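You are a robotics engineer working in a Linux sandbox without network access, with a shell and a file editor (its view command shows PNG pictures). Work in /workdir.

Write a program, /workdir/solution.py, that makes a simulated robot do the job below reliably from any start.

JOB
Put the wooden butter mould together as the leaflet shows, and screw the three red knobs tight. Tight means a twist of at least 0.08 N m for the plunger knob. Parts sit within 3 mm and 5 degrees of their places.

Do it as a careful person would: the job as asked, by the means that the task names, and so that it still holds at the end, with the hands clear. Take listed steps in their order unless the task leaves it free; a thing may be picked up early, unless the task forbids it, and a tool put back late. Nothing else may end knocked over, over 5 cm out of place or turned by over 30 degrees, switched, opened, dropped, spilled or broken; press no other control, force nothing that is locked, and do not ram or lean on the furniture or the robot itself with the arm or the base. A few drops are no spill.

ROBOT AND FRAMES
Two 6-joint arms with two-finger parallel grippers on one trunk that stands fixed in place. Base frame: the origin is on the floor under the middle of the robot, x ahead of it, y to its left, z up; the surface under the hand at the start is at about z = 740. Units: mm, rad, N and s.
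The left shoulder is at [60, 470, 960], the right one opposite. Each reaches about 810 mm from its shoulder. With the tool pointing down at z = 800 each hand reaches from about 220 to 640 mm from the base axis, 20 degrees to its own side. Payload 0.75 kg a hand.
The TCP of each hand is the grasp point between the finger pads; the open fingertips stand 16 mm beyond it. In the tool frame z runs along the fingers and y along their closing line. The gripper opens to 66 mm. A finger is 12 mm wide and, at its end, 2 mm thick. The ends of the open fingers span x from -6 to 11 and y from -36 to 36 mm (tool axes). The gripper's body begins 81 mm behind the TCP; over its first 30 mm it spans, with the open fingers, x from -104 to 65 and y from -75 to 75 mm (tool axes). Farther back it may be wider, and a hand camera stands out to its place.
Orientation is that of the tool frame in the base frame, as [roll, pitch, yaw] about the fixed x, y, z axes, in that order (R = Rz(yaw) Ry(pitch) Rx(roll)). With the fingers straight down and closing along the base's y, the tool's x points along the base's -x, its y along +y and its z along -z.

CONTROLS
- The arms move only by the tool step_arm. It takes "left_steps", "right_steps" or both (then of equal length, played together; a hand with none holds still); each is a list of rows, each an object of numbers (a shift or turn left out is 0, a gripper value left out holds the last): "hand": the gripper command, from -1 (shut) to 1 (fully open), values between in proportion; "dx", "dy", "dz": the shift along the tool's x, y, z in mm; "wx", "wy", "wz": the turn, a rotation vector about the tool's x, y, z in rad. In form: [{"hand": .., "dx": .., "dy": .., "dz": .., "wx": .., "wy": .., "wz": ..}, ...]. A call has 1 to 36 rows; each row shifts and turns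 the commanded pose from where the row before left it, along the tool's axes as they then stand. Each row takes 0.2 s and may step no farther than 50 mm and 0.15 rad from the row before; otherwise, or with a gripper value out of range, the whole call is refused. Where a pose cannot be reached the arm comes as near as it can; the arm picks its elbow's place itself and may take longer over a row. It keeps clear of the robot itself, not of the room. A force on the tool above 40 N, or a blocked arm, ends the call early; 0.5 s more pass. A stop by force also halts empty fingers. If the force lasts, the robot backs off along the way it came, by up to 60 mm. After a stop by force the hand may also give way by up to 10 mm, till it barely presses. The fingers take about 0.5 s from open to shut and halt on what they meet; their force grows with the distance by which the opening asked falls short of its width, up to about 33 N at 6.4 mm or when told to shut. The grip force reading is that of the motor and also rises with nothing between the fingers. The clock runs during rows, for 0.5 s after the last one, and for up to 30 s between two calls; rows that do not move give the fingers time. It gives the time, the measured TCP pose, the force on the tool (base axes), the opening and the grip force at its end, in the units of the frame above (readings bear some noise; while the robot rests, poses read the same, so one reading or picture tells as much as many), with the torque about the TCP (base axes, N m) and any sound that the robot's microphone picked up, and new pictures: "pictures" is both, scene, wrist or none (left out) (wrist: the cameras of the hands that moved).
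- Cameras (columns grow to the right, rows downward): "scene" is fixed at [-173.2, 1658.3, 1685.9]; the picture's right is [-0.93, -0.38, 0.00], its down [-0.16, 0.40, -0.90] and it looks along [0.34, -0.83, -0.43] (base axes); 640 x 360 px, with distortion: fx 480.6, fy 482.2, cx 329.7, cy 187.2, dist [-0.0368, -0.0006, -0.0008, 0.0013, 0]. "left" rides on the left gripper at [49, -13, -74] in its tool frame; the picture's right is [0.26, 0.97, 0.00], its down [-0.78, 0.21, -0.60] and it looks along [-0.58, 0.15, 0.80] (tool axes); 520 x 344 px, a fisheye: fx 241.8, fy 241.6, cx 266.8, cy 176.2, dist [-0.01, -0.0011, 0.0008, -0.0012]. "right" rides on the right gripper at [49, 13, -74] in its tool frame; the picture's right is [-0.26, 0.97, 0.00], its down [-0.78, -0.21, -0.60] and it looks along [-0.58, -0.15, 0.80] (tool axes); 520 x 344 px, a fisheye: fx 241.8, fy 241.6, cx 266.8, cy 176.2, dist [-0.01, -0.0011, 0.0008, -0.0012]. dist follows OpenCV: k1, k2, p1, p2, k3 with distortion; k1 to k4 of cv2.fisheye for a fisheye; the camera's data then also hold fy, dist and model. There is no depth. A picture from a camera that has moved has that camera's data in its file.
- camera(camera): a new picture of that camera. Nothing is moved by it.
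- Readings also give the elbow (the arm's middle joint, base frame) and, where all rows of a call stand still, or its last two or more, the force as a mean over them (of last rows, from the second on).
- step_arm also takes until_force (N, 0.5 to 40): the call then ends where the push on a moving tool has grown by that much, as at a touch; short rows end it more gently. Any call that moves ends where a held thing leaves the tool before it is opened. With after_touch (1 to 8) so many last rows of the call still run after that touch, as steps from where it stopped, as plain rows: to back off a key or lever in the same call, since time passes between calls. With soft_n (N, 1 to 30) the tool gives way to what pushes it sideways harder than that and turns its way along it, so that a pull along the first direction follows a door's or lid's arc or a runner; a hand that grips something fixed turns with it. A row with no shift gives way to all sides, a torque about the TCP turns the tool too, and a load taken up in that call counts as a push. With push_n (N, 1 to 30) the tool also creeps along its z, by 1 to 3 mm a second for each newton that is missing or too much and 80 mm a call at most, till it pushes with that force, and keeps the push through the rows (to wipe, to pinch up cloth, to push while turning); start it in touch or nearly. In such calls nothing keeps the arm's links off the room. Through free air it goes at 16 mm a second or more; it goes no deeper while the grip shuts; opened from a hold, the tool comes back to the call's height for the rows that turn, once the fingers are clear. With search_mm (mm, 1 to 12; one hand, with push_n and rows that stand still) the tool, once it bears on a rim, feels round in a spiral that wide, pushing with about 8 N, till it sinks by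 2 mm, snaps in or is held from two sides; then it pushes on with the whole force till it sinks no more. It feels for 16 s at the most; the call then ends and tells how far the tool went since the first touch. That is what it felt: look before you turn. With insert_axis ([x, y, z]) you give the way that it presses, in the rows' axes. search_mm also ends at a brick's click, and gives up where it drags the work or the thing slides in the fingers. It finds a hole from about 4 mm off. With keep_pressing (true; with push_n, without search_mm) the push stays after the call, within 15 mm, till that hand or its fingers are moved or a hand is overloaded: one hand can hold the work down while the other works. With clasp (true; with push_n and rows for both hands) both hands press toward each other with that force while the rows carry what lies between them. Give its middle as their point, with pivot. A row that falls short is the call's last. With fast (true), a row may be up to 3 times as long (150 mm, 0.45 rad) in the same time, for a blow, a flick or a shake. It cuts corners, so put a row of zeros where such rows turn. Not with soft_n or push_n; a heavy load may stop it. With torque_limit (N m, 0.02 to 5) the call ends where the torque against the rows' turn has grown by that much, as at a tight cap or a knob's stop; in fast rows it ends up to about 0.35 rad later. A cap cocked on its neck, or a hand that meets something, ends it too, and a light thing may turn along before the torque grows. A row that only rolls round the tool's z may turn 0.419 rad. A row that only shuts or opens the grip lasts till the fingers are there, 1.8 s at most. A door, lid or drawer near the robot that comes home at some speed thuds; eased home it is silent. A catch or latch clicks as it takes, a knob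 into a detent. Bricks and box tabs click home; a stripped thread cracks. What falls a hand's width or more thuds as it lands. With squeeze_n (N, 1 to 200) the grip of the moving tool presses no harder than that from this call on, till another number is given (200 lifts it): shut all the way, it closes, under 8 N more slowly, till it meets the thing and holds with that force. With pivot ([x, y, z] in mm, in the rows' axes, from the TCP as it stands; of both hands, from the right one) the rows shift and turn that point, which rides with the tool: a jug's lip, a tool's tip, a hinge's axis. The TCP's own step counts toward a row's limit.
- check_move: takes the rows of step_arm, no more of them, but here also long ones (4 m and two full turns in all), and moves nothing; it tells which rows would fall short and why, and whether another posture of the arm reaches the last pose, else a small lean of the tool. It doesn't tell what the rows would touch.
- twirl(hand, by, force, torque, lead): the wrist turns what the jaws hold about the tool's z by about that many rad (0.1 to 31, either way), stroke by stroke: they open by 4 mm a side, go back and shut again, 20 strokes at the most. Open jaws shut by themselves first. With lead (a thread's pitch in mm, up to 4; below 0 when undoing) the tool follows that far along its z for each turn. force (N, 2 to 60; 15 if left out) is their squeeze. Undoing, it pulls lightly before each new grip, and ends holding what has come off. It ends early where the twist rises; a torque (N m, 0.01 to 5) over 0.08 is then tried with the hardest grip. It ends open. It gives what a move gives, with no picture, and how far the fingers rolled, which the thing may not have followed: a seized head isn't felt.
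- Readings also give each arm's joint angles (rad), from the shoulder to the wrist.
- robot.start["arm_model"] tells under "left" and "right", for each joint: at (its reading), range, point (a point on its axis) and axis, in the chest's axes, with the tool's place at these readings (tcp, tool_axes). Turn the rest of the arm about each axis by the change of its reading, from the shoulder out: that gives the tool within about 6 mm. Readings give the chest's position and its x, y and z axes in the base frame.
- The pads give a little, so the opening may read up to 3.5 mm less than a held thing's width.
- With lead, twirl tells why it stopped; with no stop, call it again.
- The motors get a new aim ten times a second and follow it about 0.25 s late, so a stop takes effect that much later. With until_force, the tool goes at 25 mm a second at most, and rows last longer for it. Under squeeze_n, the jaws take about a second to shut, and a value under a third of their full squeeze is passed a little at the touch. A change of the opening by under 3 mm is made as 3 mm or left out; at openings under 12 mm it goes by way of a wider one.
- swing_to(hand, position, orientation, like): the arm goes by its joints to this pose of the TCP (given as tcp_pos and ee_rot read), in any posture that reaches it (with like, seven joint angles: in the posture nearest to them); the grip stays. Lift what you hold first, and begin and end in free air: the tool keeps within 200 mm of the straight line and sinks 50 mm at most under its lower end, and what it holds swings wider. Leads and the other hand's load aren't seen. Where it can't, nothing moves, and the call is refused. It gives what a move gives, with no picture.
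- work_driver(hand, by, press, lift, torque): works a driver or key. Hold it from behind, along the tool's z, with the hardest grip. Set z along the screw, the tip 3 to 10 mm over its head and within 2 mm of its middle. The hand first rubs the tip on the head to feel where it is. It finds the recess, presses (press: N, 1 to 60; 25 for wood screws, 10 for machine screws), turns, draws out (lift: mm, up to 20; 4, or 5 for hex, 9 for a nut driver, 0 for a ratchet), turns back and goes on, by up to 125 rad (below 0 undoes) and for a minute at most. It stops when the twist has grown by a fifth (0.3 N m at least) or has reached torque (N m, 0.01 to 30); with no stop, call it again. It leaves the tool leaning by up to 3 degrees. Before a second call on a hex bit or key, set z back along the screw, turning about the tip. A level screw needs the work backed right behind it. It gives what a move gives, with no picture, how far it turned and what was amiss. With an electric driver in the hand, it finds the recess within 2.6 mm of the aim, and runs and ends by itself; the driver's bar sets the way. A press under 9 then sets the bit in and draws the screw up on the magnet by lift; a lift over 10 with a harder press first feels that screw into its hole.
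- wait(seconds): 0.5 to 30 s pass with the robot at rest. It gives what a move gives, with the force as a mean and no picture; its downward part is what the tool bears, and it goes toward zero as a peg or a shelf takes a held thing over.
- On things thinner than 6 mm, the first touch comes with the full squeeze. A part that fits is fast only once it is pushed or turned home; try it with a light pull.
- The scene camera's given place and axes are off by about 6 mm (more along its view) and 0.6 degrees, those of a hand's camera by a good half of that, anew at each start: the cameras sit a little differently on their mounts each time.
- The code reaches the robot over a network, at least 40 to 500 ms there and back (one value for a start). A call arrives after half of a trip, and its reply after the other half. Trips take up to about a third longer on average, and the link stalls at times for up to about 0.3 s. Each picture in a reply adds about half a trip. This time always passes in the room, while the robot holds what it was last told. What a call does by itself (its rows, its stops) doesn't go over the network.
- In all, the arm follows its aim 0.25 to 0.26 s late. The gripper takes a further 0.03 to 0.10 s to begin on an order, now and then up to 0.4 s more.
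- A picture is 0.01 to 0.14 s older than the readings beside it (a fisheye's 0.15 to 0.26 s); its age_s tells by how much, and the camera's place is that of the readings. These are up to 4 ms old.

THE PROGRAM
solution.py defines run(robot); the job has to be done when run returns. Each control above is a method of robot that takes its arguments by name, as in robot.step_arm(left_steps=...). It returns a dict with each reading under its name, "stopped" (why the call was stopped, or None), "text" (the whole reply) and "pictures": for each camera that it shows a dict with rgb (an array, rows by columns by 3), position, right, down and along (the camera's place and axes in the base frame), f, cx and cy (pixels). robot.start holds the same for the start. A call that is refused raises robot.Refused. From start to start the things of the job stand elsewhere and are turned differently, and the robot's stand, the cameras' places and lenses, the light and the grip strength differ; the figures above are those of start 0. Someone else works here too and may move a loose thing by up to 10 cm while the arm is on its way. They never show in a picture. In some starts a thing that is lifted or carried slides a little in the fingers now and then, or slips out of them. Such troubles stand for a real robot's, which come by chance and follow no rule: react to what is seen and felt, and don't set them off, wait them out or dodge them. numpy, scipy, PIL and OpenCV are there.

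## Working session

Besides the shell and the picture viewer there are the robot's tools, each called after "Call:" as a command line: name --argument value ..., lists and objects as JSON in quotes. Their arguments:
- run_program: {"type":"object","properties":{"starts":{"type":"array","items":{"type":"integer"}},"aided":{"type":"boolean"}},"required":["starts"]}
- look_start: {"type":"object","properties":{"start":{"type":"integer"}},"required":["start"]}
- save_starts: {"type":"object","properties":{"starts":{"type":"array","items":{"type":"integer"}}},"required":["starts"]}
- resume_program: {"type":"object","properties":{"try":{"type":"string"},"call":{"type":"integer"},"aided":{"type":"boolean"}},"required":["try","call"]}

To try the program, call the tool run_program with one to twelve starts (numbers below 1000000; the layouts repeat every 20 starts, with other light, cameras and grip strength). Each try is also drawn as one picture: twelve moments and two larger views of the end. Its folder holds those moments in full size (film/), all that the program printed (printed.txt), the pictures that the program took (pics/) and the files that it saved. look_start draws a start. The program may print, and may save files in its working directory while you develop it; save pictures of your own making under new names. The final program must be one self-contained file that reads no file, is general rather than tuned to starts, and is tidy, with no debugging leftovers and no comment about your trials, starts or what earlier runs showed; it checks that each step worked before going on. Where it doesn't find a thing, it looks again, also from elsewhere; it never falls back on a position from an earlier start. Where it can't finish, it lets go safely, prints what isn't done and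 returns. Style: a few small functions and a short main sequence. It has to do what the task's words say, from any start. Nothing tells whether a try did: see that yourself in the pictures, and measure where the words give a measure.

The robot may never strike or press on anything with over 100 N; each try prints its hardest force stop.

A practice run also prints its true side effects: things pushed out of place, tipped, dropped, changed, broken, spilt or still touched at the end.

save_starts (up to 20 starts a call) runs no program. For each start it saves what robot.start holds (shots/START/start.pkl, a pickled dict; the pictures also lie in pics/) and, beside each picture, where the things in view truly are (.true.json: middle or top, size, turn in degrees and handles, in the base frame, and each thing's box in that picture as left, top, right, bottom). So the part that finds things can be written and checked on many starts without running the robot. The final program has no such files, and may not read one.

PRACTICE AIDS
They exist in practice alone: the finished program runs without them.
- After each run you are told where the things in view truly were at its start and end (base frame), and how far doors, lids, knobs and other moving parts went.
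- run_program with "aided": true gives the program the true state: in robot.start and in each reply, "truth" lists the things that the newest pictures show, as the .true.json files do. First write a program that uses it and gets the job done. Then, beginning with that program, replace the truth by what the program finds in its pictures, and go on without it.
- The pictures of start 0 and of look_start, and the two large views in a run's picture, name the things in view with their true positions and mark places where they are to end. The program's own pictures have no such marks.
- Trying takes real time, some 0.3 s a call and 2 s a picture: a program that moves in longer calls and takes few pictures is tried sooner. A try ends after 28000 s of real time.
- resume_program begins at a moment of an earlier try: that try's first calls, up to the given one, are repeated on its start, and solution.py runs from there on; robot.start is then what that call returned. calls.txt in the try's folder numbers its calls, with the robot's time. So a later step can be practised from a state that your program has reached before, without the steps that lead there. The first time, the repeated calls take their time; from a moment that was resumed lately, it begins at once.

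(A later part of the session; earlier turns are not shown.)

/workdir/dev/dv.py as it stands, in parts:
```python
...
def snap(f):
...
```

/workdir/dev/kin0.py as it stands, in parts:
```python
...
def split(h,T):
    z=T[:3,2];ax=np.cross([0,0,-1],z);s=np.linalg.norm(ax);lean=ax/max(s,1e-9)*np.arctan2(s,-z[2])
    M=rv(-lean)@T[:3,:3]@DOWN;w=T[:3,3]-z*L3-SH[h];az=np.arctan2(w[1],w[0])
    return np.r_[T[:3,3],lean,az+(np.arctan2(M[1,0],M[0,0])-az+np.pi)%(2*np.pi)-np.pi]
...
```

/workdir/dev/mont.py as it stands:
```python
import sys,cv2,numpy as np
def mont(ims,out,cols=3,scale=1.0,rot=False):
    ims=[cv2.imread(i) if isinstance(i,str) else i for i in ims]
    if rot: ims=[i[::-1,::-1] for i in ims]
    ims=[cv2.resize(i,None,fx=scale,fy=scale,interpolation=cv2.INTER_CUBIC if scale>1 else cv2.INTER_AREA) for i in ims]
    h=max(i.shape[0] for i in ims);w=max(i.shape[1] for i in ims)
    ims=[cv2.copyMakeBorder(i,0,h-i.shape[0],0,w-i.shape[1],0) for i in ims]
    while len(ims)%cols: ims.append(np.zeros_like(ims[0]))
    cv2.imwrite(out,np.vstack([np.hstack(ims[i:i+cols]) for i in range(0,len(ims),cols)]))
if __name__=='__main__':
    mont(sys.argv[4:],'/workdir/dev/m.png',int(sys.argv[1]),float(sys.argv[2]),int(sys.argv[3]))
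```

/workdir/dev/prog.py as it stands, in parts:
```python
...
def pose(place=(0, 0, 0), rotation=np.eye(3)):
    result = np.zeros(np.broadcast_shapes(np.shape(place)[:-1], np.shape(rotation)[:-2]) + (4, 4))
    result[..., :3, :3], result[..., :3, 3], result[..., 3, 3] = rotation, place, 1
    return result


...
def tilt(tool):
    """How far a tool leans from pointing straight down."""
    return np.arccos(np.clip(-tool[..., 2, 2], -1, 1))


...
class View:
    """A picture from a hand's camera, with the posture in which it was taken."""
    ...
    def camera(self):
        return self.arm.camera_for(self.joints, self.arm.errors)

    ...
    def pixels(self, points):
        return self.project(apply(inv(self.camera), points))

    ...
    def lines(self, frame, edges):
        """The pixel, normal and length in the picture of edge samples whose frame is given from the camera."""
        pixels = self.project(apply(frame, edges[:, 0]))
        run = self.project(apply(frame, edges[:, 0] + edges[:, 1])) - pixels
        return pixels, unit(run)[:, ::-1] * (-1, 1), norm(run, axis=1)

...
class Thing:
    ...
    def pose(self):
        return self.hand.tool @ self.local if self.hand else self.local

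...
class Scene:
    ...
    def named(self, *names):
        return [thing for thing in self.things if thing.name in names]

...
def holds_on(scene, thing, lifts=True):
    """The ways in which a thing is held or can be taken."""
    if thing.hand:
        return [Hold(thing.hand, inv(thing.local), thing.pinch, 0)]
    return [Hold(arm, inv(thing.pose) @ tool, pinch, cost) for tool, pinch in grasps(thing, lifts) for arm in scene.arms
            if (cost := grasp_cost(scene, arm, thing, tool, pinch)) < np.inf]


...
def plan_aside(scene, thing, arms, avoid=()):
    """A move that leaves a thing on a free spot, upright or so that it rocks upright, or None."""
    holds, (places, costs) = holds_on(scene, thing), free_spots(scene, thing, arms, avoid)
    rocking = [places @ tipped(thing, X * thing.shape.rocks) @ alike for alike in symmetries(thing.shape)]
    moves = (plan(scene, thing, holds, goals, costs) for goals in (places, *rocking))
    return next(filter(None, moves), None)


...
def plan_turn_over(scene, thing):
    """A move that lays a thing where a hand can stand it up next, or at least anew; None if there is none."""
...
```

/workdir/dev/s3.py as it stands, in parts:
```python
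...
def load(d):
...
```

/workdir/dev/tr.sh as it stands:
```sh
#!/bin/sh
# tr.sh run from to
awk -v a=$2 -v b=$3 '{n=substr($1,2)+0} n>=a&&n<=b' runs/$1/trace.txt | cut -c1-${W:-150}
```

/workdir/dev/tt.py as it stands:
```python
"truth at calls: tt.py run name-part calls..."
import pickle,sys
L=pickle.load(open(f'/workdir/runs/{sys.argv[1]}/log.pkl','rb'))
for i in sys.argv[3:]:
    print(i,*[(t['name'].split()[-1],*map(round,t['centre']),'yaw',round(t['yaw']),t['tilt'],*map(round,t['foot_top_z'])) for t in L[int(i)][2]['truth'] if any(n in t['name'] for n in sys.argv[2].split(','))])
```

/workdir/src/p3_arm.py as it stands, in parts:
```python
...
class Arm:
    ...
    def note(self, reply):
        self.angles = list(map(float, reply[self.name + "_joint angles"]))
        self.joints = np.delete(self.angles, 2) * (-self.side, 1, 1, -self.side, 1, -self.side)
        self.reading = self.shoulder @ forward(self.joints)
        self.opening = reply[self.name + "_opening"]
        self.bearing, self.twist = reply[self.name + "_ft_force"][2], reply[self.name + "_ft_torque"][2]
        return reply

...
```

View /workdir/dev/m.png

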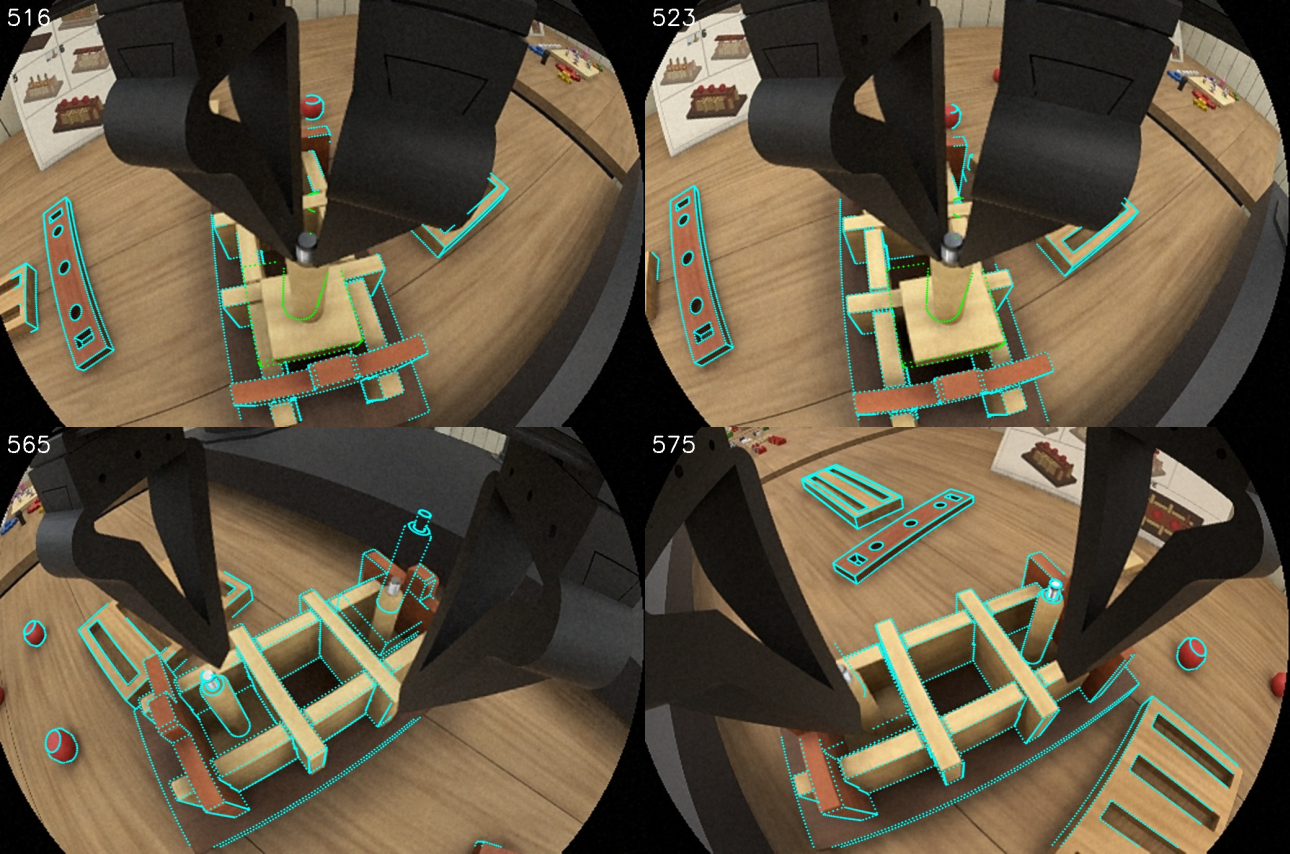

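```bash
cd /workdir; cat > dev/th.py <<'E'
"truth history: th.py run name from to"
import pickle,sys
L=pickle.load(open(f'/workdir/runs/{sys.argv[1]}/log.pkl','rb'))
seen=[]
for i in range(int(sys.argv[3]),min(len(L),int(sys.argv[4]))):
    if L[i][1].get('pictures'):
        s=[(*map(round,t['centre']),round(t['yaw']),t['tilt']) for t in L[i][2].get('truth',[]) if sys.argv[2] in t['name']]
        new=[x for x in s if not any(max(abs(a-b) for a,b in zip(x,y))<3 for y in seen[-12:])]
        if new: print(i,*new,end='; ')
        seen+=new
print()
E
f() { dev/tr.sh $1 $2 $3 | grep -E 'take|located|FORCED|identified False' | sed 's/array//g; s/  */ /g' | cut -c1-130 | head -${4:-14}; }
f 028_start902 1350 1700; python3 dev/th.py 028_start902 knob 1350 1700; f 028_start905 1550 2080 30;  python3 dev/th.py 028_start905 knob 1550 2080; f 028_start906 1050 1260; python3 dev/th.py 028_start906 knob 1050 1260; f 028_start908 560 920 30; python3 dev/th.py 028_start908 'mould end' 560 920
```

```text
[1405 t1954] take ('knob', 'right', ([ 570.73, -391.1 , 740. ]), 'tilt', 0, 'goal', ([269.87, -16.53, 842. ]))
[1424 t1978] PRINT Trying again: FORCED DROP 92.
[1445 t2008] located knob [ 662.83 -312.33 740.07 -1.09 -1.77 47.01]
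[1445 t2008] take ('knob', 'right', ([ 662.83, -312.33, 740.07]), 'tilt', 10, 'goal', ([ 590., -390., 740.]))
[1477 t2058] take ('knob', 'right', ([ 591.23, -390.21, 740. ]), 'tilt', 0, 'goal', ([269.87, -16.52, 842. ]))
[1661 t2267] located base [331.77 -19.8 740. -0. 0. 178. ]
[1661 t2267] take ('knob', 'right', ([ 263.13, -146.42, 740. ]), 'tilt', 0, 'goal', ([269.01, -16.26, 842. ]))
1405 (394, -19, 855, 178, 0) (647, -142, 753, -31, 0) (575, -386, 753, 171, 0); 1433 (665, -307, 753, -59, 180); 1470 (592, -386, 768, -82, 176); 1499 (270, -16, 878, -54, 179); 1517 (270, -16, 877, -54, 176); 1564 (270, -15, 874, -53, 177); 1636 (262, -148, 768, -21, 177); 1643 (265, -144, 753, -21, 180); 1684 (269, -14, 880, 7, 179); 1696 (270, -14, 874, 6, 177); 
[1576 t2790] located knob [ 793.86 -229.92 755.48 89.31 -12.78 -12.87]
[1576 t2790] take ('knob', 'right', ([ 519.01, -335.45, 740. ]), 'tilt', 0, 'goal', ([394.38, -17.39, 842. ]))
[1601 t2859] PRINT Trying again: FORCED DROP 57.
[1622 t2895] located knob [ 431.84 -348.81 755.68 54.67 89.1 88.31]
[1622 t2895] take ('knob', 'right', ([ 582.21, -381.95, 740. ]), 'tilt', 0, 'goal', ([394.38, -17.39, 842. ]))
[1650 t2942] PRINT Trying again: FORCED DROP 66.
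[1671 t2979] located knob [ 515.69 -359.93 755.21 66.21 -72.48 -73.52]
[1671 t2979] take ('knob', 'right', ([ 431.87, -348.88, 755.72]), 'tilt', 42, 'goal', ([ 410., -360., 740.]))
[1702 t3046] take ('knob', 'right', ([ 411.21, -359.27, 740. ]), 'tilt', 0, 'goal', ([394.38, -17.4 , 842. ]))
[1826 t3275] take ('knob', 'right', ([ 515.31, -360.46, 755.2 ]), 'tilt', 42, 'goal', ([ 530., -360., 740.]))
[1857 t3332] take ('knob', 'right', ([ 531.26, -359.38, 740. ]), 'tilt', 0, 'goal', ([270.3 , -13.39, 842. ]))
[2067 t3638] located base [331.48 -15.16 740. -0. -0. 178.8 ]
[2067 t3638] take ('knob', 'right', ([ 289.15, -150.01, 740. ]), 'tilt', 0, 'goal', ([269.54, -13.11, 842. ]))
1554 (519, -333, 753, 67, 0) (582, -378, 753, 177, 0) (790, -238, 756, 138, 90); 1610 (444, -340, 755, 117, 90); 1659 (504, -356, 755, -94, 90); 1695 (412, -351, 775, 6, 10); 1708 (412, -354, 753, 6, 0); 1727 (392, -17, 878, 34, 0); 1750 (392, -14, 862, -137, 0); 1826 (392, -14, 855, 31, 0); 1850 (529, -359, 770, -104, 179); 1879 (268, -13, 878, -45, 179); 1894 (269, -14, 876, -45, 176); 2042 (289, -150, 768, -103, 177); 
[1063 t1431] located yoke [ 524.57 -153.12 740. -0. -0. 86.52]
[1063 t1431] take ('yoke', 'right', ([ 524.57, -153.12, 740. ]), 'tilt', 0, 'goal', ([345.47, -30.58, 826. ]))
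[1085 t1464] PRINT Trying again: FORCED DROP 78.
[1106 t1497] located yoke [ 521.76 -151.27 739.99 -0.29 0.02 86.68]
[1106 t1497] take ('yoke', 'right', ([ 521.76, -151.27, 739.99]), 'tilt', 0, 'goal', ([345.48, -30.58, 826. ]))
[1153 t1553] take ('knob', 'right', ([ 394.53, -477.78, 740. ]), 'tilt', 0, 'goal', ([283.3 , -37.54, 842. ]))
[1175 t1580] PRINT Trying again: FORCED DROP 74.
[1196 t1609] located knob [ 429.53 -423.15 744.25 30.18 11.46 -91.81]
[1196 t1609] take ('knob', 'right', ([ 429.53, -423.15, 744.25]), 'tilt', 29, 'goal', ([283.3 , -37.53, 842. ]))
[1221 t1655] located knob [ 430.16 -429.06 744.38 12.32 -12.77 -86.75]
[1221 t1655] take ('knob', 'right', ([ 430.16, -429.06, 744.38]), 'tilt', 15, 'goal', ([283.3 , -37.52, 842. ]))
[1246 t1701] located knob [ 426.8 -428.92 741.12 0.51 1.6 -159.5 ]
[1246 t1701] take ('knob', 'right', ([ 426.8 , -428.92, 741.12]), 'tilt', 1, 'goal', ([283.3 , -37.52, 842. ]))
1051 (394, -475, 753, 177, 0) (573, -255, 753, -59, 0) (618, -387, 753, 56, 0); 1184 (424, -426, 756, 156, 125); 
[560 t880] PRINT Trying again: FORCED DROP 84.
[582 t918] located divider [ 484.08 -187.37 748.64 -0.29 0.02 -100.76]
[582 t918] take ('divider', 'right', ([ 484.08, -187.37, 748.64]), 'tilt', 0, 'goal', ([291.8 , 6.51, 763. ]))
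[628 t982] take ('divider', 'right', ([ 527.44, -192.82, 748. ]), 'tilt', 0, 'goal', ([287.52, -56.82, 763. ]))
[648 t1008] PRINT Trying again: FORCED DROP 76.
[670 t1045] located divider [ 527.82 -193.78 748.23 -0.06 0.1 80.19]
[670 t1045] take ('divider', 'right', ([ 527.82, -193.78, 748.23]), 'tilt', 0, 'goal', ([287.54, -56.82, 763. ]))
[719 t1110] take ('end', 'right', ([ 569.57, -200.16, 748. ]), 'tilt', 10, 'goal', ([295.57, 66.99, 763. ]))
[744 t1141] PRINT Trying again: FORCED DROP 80.
[766 t1179] located end [ 568.9 -199.9 748.32 0.01 -0.19 -100.11]
[766 t1179] take ('end', 'right', ([ 568.9 , -199.9 , 748.32]), 'tilt', 10, 'goal', ([295.56, 67. , 763. ]))
[807 t1247] located end [ 569.75 -198.09 748.54 -0.7 -0.5 80.34]
[807 t1247] take ('end', 'right', ([ 569.75, -198.09, 748.54]), 'tilt', 10, 'goal', ([295.57, 67. , 763. ]))
[865 t1317] take ('end', 'right', ([ 613.42, -207.87, 748. ]), 'tilt', 15, 'goal', ([ 283. , -118.65, 763. ]))
[892 t1350] PRINT Trying again: FORCED DROP 72.
[914 t1383] located end [ 628.62 -209.68 766.31 86.32 70.19 52.76]
```

```bash
cd /workdir; cat dev/dv.py | cut -c1-200; cat dev/i1.py | cut -c1-200; ls runs/*/snap_*id_knob*; python3 dev/tt.py 028_start908 'mould end' $(ls runs/028_start908/ov_09* | sed 's/.*ov_0*//; s/.jpg//') 
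```

```text
import os;os.environ['OMP_NUM_THREADS']=os.environ['OPENBLAS_NUM_THREADS']='1'
import prog,pickle,sys,time,glob
from prog import *
from mont import mont
np.set_printoptions(precision=2,suppress=True,linewidth=170)
NAME={'mould base':'base','mould side':'side','mould divider':'divider','mould end':'end','butter plunger':'plunger','mould yoke':'yoke','plunger knob':'knob','long draining rack':'long rack','short d
def draw(view,things,s=2,use=None):
    im=cv2.resize(np.asarray(view.lens['rgb'])[...,::-1],None,fx=s,fy=s,interpolation=cv2.INTER_CUBIC)
    for t in use or things:
        for x,y in (view.pixels(apply(t.pose,visible_edges(view,t,things)[:,0]))+.5)*s-.5: cv2.circle(im,(int(x*8),int(y*8)),5,(255,255,0),-1,cv2.LINE_AA,3)
    return im
def err(t,truth):
    c=[u for u in truth if NAME.get(u['name'])==t.name]
    if not c:return np.full(3,np.nan)
    u=min(c,key=lambda u:norm(u['centre'][:2]-t.pose[:2,3]));p=360/t.shape.symmetry
    return np.r_[t.pose[:2,3]-u['centre'][:2],0 if t.name=='knob' else (np.degrees(np.arctan2(t.pose[1,0],t.pose[0,0]))-u['yaw']+p/2)%p-p/2]

def snap(f):
    class U(pickle.Unpickler):
        def persistent_load(s,n): return getattr(prog,n,None)
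    a=U(open(f,'rb')).load();s=a[0]
    for t in s.things+s.fixtures:
        n=Thing(t.name,t.local);t.__dict__={**n.__dict__,**t.__dict__,'shape':n.shape,'boxes':n.boxes,'extent':n.extent}
    for v in a[1] if isinstance(a[1],list) else []:
        d=dict(v.__dict__);v.__init__(v.arm,v.lens);v.__dict__.update(d);v.sort_colours(s.table_colour[v.arm])
    return a
def where(t,truth):
    c=apply(t.pose,t.extent*(0,0,.5))[0];u=min([u for u in truth if NAME.get(u['name'])==t.name],key=lambda u:norm(u['centre']-c))
    return f"err {c-u['centre']} tilt {np.degrees(np.arccos(t.pose[2,2])):.0f}/{u['tilt']} yaw {np.degrees(np.arctan2(t.pose[1,0],t.pose[0,0])):.0f}/{u['yaw']} at {u['centre']}"
"identify offline on snapshots"
from dv import *
ims=[]
for f in sys.argv[1:]:
    s,v,t,tr=snap(f);t0=time.time();r=identify(s,v,t)
    print(f[-32:],r,round(time.time()-t0),where(t,tr),flush=True);ims+=[draw(w,s.things,1,[t]) for w in v[-3:]]
mont(ims,'m.png',3,1,True)
runs/021_start27/snap_0744_id_knob.pkl
runs/021_start27/snap_0786_id_knob.pkl
runs/021_start27/snap_0818_id_knob.pkl
runs/021_start27/snap_0904_id_knob.pkl
runs/026_start20/snap_1020_id_knob.pkl
runs/026_start23/snap_1024_id_knob.pkl
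runs/027_start14/snap_0106_id_knob.pkl
runs/027_start40/snap_0877_id_knob.pkl
runs/028_start31/snap_0786_id_knob.pkl
runs/028_start37/snap_1177_id_knob.pkl
runs/028_start37/snap_1230_id_knob.pkl
runs/028_start902/snap_1240_id_knob.pkl
runs/028_start902/snap_1445_id_knob.pkl
runs/028_start905/snap_1476_id_knob.pkl
runs/028_start905/snap_1576_id_knob.pkl
runs/028_start905/snap_1622_id_knob.pkl
runs/028_start905/snap_1671_id_knob.pkl
runs/028_start906/snap_1196_id_knob.pkl
runs/028_start906/snap_1221_id_knob.pkl
runs/028_start906/snap_1246_id_knob.pkl
runs/028_start906/snap_1271_id_knob.pkl
runs/028_start906/snap_1296_id_knob.pkl
runs/028_start906/snap_1321_id_knob.pkl
runs/028_start906/snap_1346_id_knob.pkl
runs/028_start906/snap_1371_id_knob.pkl
runs/028_start906/snap_1396_id_knob.pkl
runs/028_start906/snap_1421_id_knob.pkl
runs/028_start906/snap_1446_id_knob.pkl
runs/028_start906/snap_1471_id_knob.pkl
runs/028_start906/snap_1496_id_knob.pkl
runs/028_start906/snap_1521_id_knob.pkl
runs/028_start906/snap_1546_id_knob.pkl
runs/028_start908/snap_0211_id_knob.pkl
901
907
914
```

```bash
cd /workdir/dev; cat mont.py | head -20 | cut -c1-200; cat > k8.py <<'E'
from dv import *
ims=[]
for f in sys.argv[1:]:
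    s,v,t,tr=snap(f); run,n=f.split('/')[-2],int(f.split('snap_')[1][:4])
    L=pickle.load(open(f'/workdir/runs/{run}/log.pkl','rb'))
    T=[u for i in range(n-20,n+15) for u in L[i][2].get('truth',[]) if 'knob' in u['name'] and u['tilt']>20]
    c=np.array(T[0]['centre'])
    j=next(i for i in range(n+1,n+200) if L[i][1].get('pictures') and norm(np.array(L[i][2]['right_tcp_pos'])-c)<70); a=s.arms[1]; a.note(L[j][2]); v=v[-3:]+[View(a,L[j][2]['pictures']['right'])]
    for w in v:
        p=w.pixels(c)[0]; r=int(28*240/norm(c-w.camera[:3,3]))
        ims.append(cv2.resize(cv2.getRectSubPix(np.asarray(w.lens['rgb'])[...,::-1].copy(),(2*r,2*r),tuple(map(float,p))),(240,240),interpolation=cv2.INTER_CUBIC))
mont(ims,'m.png',4,1,False)
E
python3 k8.py ../runs/028_start902/snap_1445* ../runs/028_start905/snap_1622_id* ../runs/028_start905/snap_1671_id* ../runs/028_start906/snap_1196_id* 2>&1 | tail -3; ls ../runs/028_start902/snap_1445*
```

```text
import sys,cv2,numpy as np
def mont(ims,out,cols=3,scale=1.0,rot=False):
    ims=[cv2.imread(i) if isinstance(i,str) else i for i in ims]
    if rot: ims=[i[::-1,::-1] for i in ims]
    ims=[cv2.resize(i,None,fx=scale,fy=scale,interpolation=cv2.INTER_CUBIC if scale>1 else cv2.INTER_AREA) for i in ims]
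    h=max(i.shape[0] for i in ims);w=max(i.shape[1] for i in ims)
    ims=[cv2.copyMakeBorder(i,0,h-i.shape[0],0,w-i.shape[1],0) for i in ims]
    while len(ims)%cols: ims.append(np.zeros_like(ims[0]))
    cv2.imwrite(out,np.vstack([np.hstack(ims[i:i+cols]) for i in range(0,len(ims),cols)]))
if __name__=='__main__':
    mont(sys.argv[4:],'/workdir/dev/m.png',int(sys.argv[1]),float(sys.argv[2]),int(sys.argv[3]))
    s,v,t,tr=snap(f); run,n=f.split('/')[-2],int(f.split('snap_')[1][:4])
    ^^^^^^^^
ValueError: not enough values to unpack (expected 4, got 3)
../runs/028_start902/snap_1445_adv.pkl
../runs/028_start902/snap_1445_id_knob.pkl
```

```bash
cd /workdir/dev; python3 k8.py ../runs/028_start902/snap_1445_id* ../runs/028_start905/snap_1622_id* ../runs/028_start905/snap_1671_id* ../runs/028_start906/snap_1196_id* 2>&1 | tail -3
```

```text
(no output)
```

View /workdir/dev/m.png

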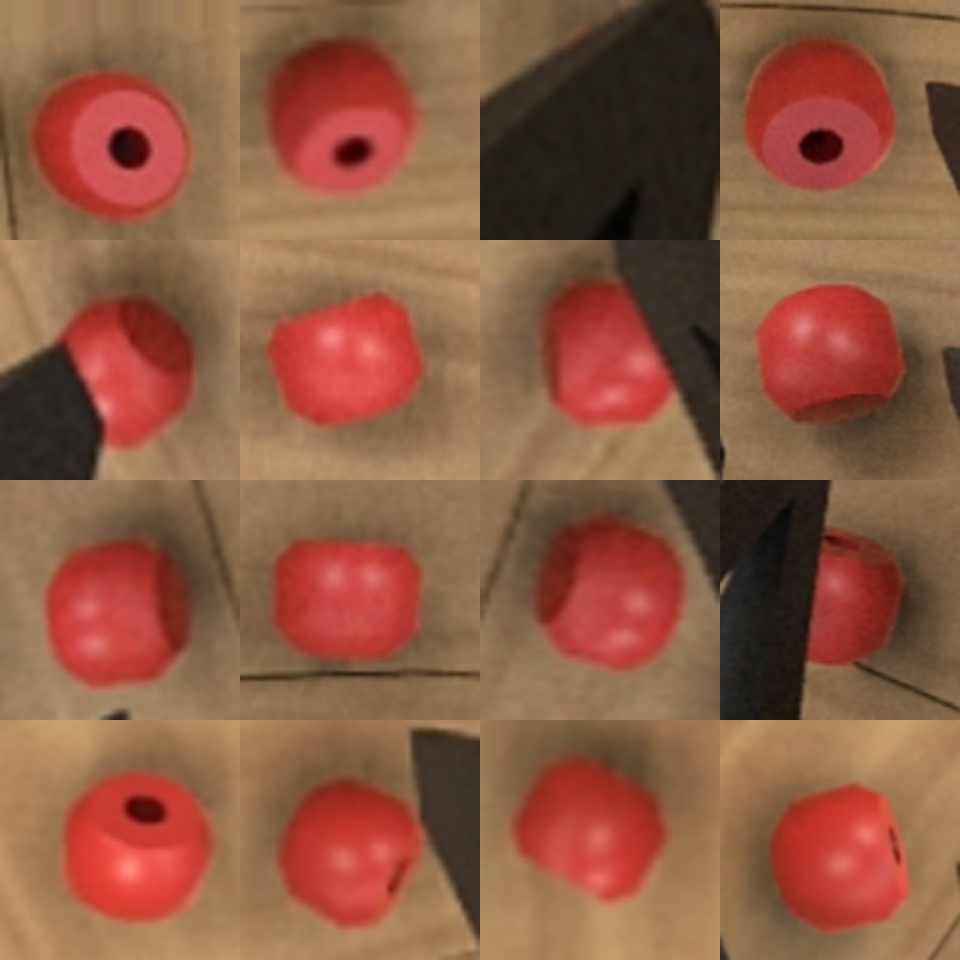

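```bash
cd /workdir; python3 dev/mont.py 2 0.6 0 runs/028_start908/ov_09*; cat dev/p9.py | cut -c1-220; ls runs/028_start908/snap_09*; python3 - <<'E'
import pickle
L=pickle.load(open('/workdir/runs/028_start908/log.pkl','rb'))
for i in (901,907,914): print([(t['name'],t['centre'],t['tilt']) for t in L[i][2]['truth'] if 'end' in t['name'] or 'short' in t['name']])
E
```

```text
from dv import *
from collections import Counter
def why(s,t):
    C=Counter()
    for tool,pinch in grasps(t,True):
        for arm in s.arms:
            above=tool@at(z=-HOVER);pts=apply(np.array([tool,above]),hand_points(pinch.opening))
            if tilt(tool)>1.06:continue
            if min(arm.leeway(np.array([tool,above,at(z=25)@tool]))-(.25,0,0))<0:r='reach'
            elif apply(tool,PALM)[:,2].min()<TABLE+8:r='palm'
            elif clearance(pts,[t])<1:r='self'
            else:
                c,n=min((clearance(pts,[o]),o.name) for o in s.obstacles(t));r='OK' if c>3 else f'{n} {c:.0f}'
            C[arm.name,pinch.width,r]+=1
    print(t.name,t.pose[:3,3],dict(C))
if __name__=='__main__':
    s,i,truth=snap(sys.argv[1]);print([(t.name,t.pose[:2,3]) for t in s.fixtures])
    for t in s.named(LEAFLET[i].kind):
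        if t.support is not s.base:why(s,t)
runs/028_start908/snap_0914_adv.pkl
runs/028_start908/snap_0914_id_end.pkl
[]
[]
[]
```

View /workdir/dev/m.png

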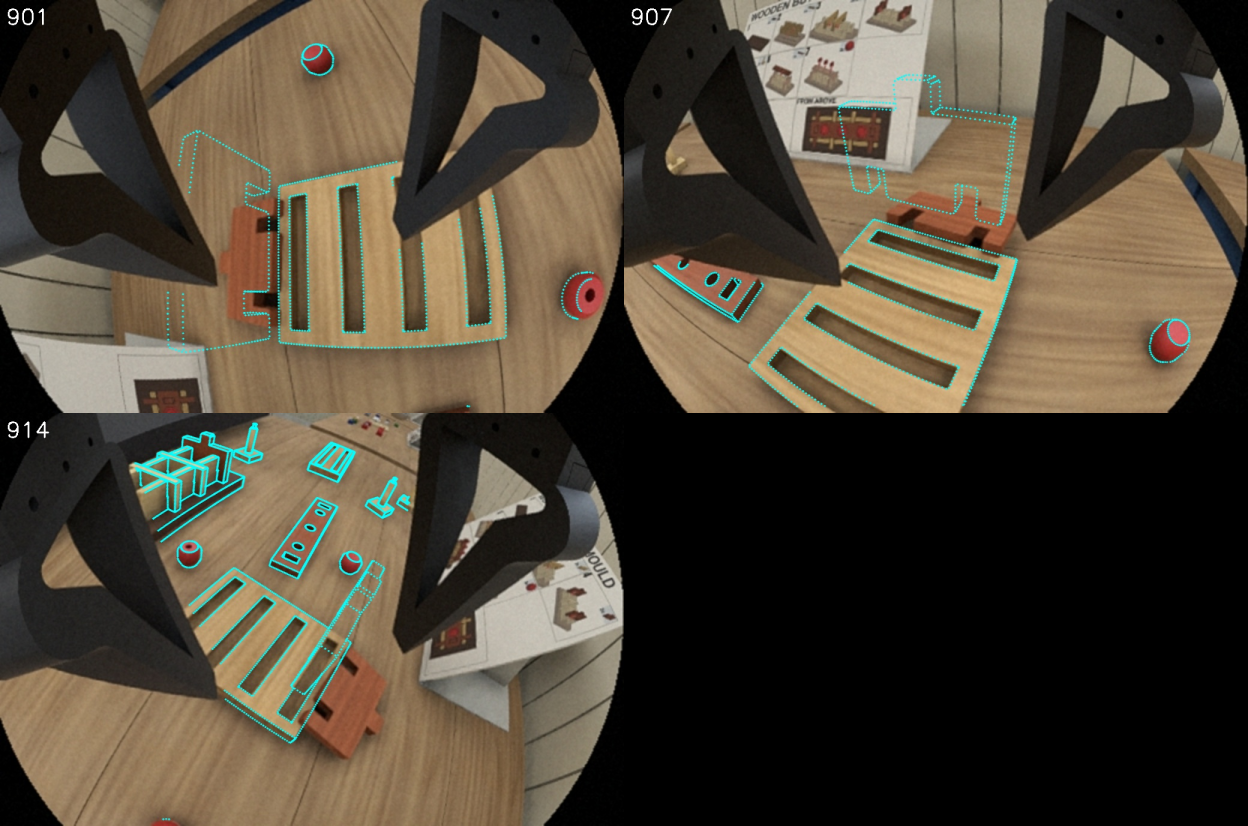

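```bash
cd /workdir/dev; python3 p9.py ../runs/028_start908/snap_0914_adv.pkl | cut -c1-900; cat > t1.py <<'E'
from dv import *
s,i,truth=snap('../runs/028_start908/snap_0914_adv.pkl')
t=[t for t in s.named('end') if t.support is not s.base][0]
print(t.pose)
H=holds_on(s,t); print([(h.arm.name,h.pinch.width,round(57.3*tilt(t.pose@h.grip)),round(h.cost,1)) for h in H])
print(plan_aside(s,t,s.arms), plan_turn_over(s,t))
E
python3 t1.py | cut -c1-600
```

```text
[('trunk', array([0., 0.])), ('leaflet', array([870.79,  62.27]))]
end [ 628.62 -209.68  766.31] {('left', 21.6, 'reach'): 40, ('right', 21.6, 'self'): 4, ('right', 21.6, 'reach'): 35, ('right', 21.6, 'palm'): 1, ('left', 48.4, 'reach'): 46, ('right', 48.4, 'palm'): 2, ('right', 48.4, 'short rack -4'): 1, ('right', 48.4, 'short rack -1'): 3, ('right', 48.4, 'short rack -0'): 5, ('right', 48.4, 'short rack 0'): 4, ('right', 48.4, 'reach'): 29, ('right', 48.4, 'short rack 1'): 2, ('left', 15.2, 'reach'): 92, ('right', 15.2, 'short rack -9'): 1, ('right', 15.2, 'short rack -3'): 1, ('right', 15.2, 'short rack -1'): 13, ('right', 15.2, 'reach'): 59, ('right', 15.2, 'short rack -0'): 7, ('right', 15.2, 'palm'): 3, ('right', 15.2, 'short rack -4'): 1, ('right', 15.2, 'short rack 0'): 1, ('right', 15.2, 'short rack 1'): 6}
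[[   0.21    0.26    0.94  628.62]
 [   0.98   -0.04   -0.21 -209.68]
 [  -0.01    0.96   -0.26  766.31]
 [   0.      0.      0.      1.  ]]
[]
None None
```

```bash
cd /workdir; python3 - <<'E'
import re,glob,numpy as np
A={}
for f in sorted(glob.glob('runs/02[678]*/trace.txt')):
    held=None;lines=open(f).read().split('\n')
    for i,l in enumerate(lines):
        if ' take (' in l: name=l.split("'")[1]; tl=l.split("'tilt', ")[1].split(',')[0]
        if ' took ' in l: held=name
        if ' release ' in l: held=None
        if held and '  look ' in l:
            ms=[]
            for m in lines[i+1:i+3]:
                if f' m {held} ' in m:
                    ms.append(m)
                    if 'True' in m: break
                else: break
            if not ms: print(f[5:-10],l[:14],held,'none');continue
            v=np.array(re.findall(r'-?\d+\.\d*',ms[-1].split(held)[1]),float)
            A.setdefault(held,[]).append(v[0])
            if len(ms)>1 or abs(v[3:]).max()>3.5 or v[0]<.55: print(f[5:-10],l.split()[0],held,tl,*[re.sub(' +',' ',m.split(held)[1])[:28] for m in ms[:-1]],re.sub(' +',' ',ms[-1].split(held)[1]))
for k,v in A.items(): print(k,len(v),np.percentile(v,[0,5,50,95]))
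E
```

```text
026_start17 [215 divider 0  True [ 0.66 0.98 11.47] [ 0.78 0.13 4.01 -0.06 -0.01 -0.01]
026_start17 [298 end 5  True [ 0.63 0.99 16.85] [-0.65 0.35 4.96 -0.38 0.04 0.02]
026_start23 [515 plunger 10  False [ 0.46 0.59 25.7 ] [   False [0.44 0.78 5.36] [ 0. 0. 0. 0. -0. 0.]
026_start23 [519 plunger 10  True [0.5 0.99 9.56] [-1.04 0.51 17.99 -0.92 -8.67 -1.3 ]
026_start23 [751 knob 0  False [0.33 0.97 1.78] [ 0.  True [0.68 0.97 5.51] [ -3.3 -0.33 -3.06 1.15 -22.95 0.43]
026_start23 [758 knob 0  True [ 0.6 0.96 12.65] [ -0.93 0.18 -2.52 -0.32 -15.14 0.25]
026_start23 [766 knob 0  True [0.7 0.92 2.95] [-0.9 0.2 -1.32 -0.2 -4.58 -0.97]
026_start33 [105 side 0  True [ 0.68 0.99 20.53] [ 0.35 -0.08 5.64 0.03 0.31 0.1 ]
026_start47 [399 plunger 0  True [ 0.53 0.72 11.79] [ 0.91 0.31 2.57 -0.1 -0.78 0.22]
026_start47 [520 plunger 0  False [ 0.25 0.77 25.56] [-  False [ 0.29 0.97 14.62] [-0. 0. 0. -0. -0. 0.]
027_start14 [275 divider 0  True [ 0.68 0.98 13.84] [ 0.04 0.03 4.41 -0.33 -0.59 -0.21]
027_start15 [650 plunger 15  True [ 0.69 0.68 15.53] [ 1.17 -0.09 4.44 0.23 0.09 -0.32]
027_start16 [259 side 0  True [ 0.7 0.98 20.89] [-0.17 -0.01 5.69 0.04 0.27 0.16]
027_start16 [717 plunger 25  True [ 0.7 0.75 20.74] [ 2.03 0.03 3.51 -0.69 0.35 -2.11]
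027_start19 [733 yoke 0  False [ 0.68 0.99 60.38] [   True [0.68 0.99 0.53] [-0.42 -0.1 -0.32 0.81 -5.12 0.18]
027_start40 [336 divider 0  True [ 0.7 0.98 12.25] [-0.48 0.09 4.09 -0.11 -0.81 0.04]
027_start40 [434 end 10  True [ 0.69 0.99 19.9 ] [ 1.5 0.4 4.95 -0.44 0.51 0.56]
028_start23 [548 end 5  True [ 0.69 0.99 28.78] [ 1.03 1.1 6.3 -0.95 0.28 0.12]
028_start24 [516 plunger 0  False [ 0.43 0.97 34.42] [   True [0.56 0.95 9.51] [ 9.26 3.92 5.79 -4.76 3.44 1.31]
028_start24 [530 plunger 0  True [0.5 0.77 7.07] [ 0.2 0.93 -1.2 -0.77 -0.47 0.1 ]
028_start24 [537 plunger 0  False [0.45 0.75 5.9 ] [-0.  True [ 0.61 0.98 24.04] [-8.97 -1.51 23.2 2.4 -6.67 -6.66]
028_start24 [547 plunger 0  False [ 0.47 0.95 32.82] [-  True [0.64 0.97 6.72] [-16.11 -3.36 0.5 2.83 -10.75 -4.23]
028_start31 [348 end 0  True [0.68 0.99 9.14] [-0.39 -0.02 3.78 -0.09 -0.14 -0.04]
028_start31 [477 plunger 0  False [ 0.65 0.6 52.94] [ 0  True [0.55 0.92 5.1 ] [-3.55 0.13 10.52 0.38 -7.65 -2.92]
028_start31 [490 plunger 0  False [ 0.48 0.89 15.98] [   False [0.45 0.93 1.22] [ 0. 0. 0. -0. -0. 0.]
028_start31 [496 plunger 0  True [0.67 0.61 3.35] [ 5.12 0.26 3.09 -0.87 10.6 -0.13]
028_start31 [624 plunger 15  True [ 0.66 0.67 14.83] [0.68 0.18 0.78 1.05 0.78 3.73]
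028_start32 [833 yoke 0  False [ 0.69 0.99 49.79] [   True [0.69 0.99 0.31] [-0.34 -0.03 -0.09 0.38 -4.68 0.02]
028_start32 [1025 knob 0  True [0.62 0.96 9.34] [ 1.29 -0.07 -4.15 0.12 1.57 -0.03]
028_start37 [1203 t1665]   knob none
028_start67 [267 divider 0  False [ 0.46 0.75 11.46] [   True [0.67 0.95 9.49] [-2.69 0.4 18.6 0.13 -4.38 -0.88]
028_start67 [705 yoke 0  True [ 0.67 0.99 34.21] [ 0.27 0.02 -0.01 0.02 3.69 0.18]
028_start67 [737 yoke 0  False [ 0.65 0.99 47.29] [   True [0.66 0.99 0.25] [-0.27 0.01 -0.26 -0.02 -4.57 0.01]
028_start67 [776 yoke 0  False [ 0.44 0.98 36.37] [-  True [0.68 0.99 0.38] [0.37 0.13 0.05 0.13 5.5 0.01]
028_start902 [439 divider 0  True [ 0.64 0.98 21.03] [-3.81 0.16 -1.08 -0.33 -6.15 0.27]
028_start902 [1499 knob 0  True [ 0.61 0.97 13.05] [ 0.5 0.49 -2.1 0.25 -3.55 0.02]
028_start905 [1397 yoke 5  False [ 0.69 0.99 58.73] [   True [0.68 0.99 0.31] [ 0.69 0.01 -0.17 -0.07 5.07 0. ]
028_start905 [1695 knob 42  True [0.51 0.97 1.91] [-0.81 -0.04 -0.19 -0.05 0.4 0.24]
028_start908 [242 knob 0  True [0.64 0.97 8.47] [-0.58 0.03 -0.24 0.82 -3.89 0.17]
028_start908 [838 end 10  True [ 0.58 0.99 24.13] [ 0.14 -0.51 5.99 0.6 -0.51 0.12]
side 94 [0.64 0.65 0.69 0.72]
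divider 61 [0.61 0.64 0.68 0.71]
end 62 [0.58 0.61 0.67 0.71]
knob 198 [0.51   0.5885 0.65   0.69  ]
plunger 104 [0.29  0.533 0.65  0.69 ]
yoke 44 [0.66   0.6615 0.68   0.7   ]
```

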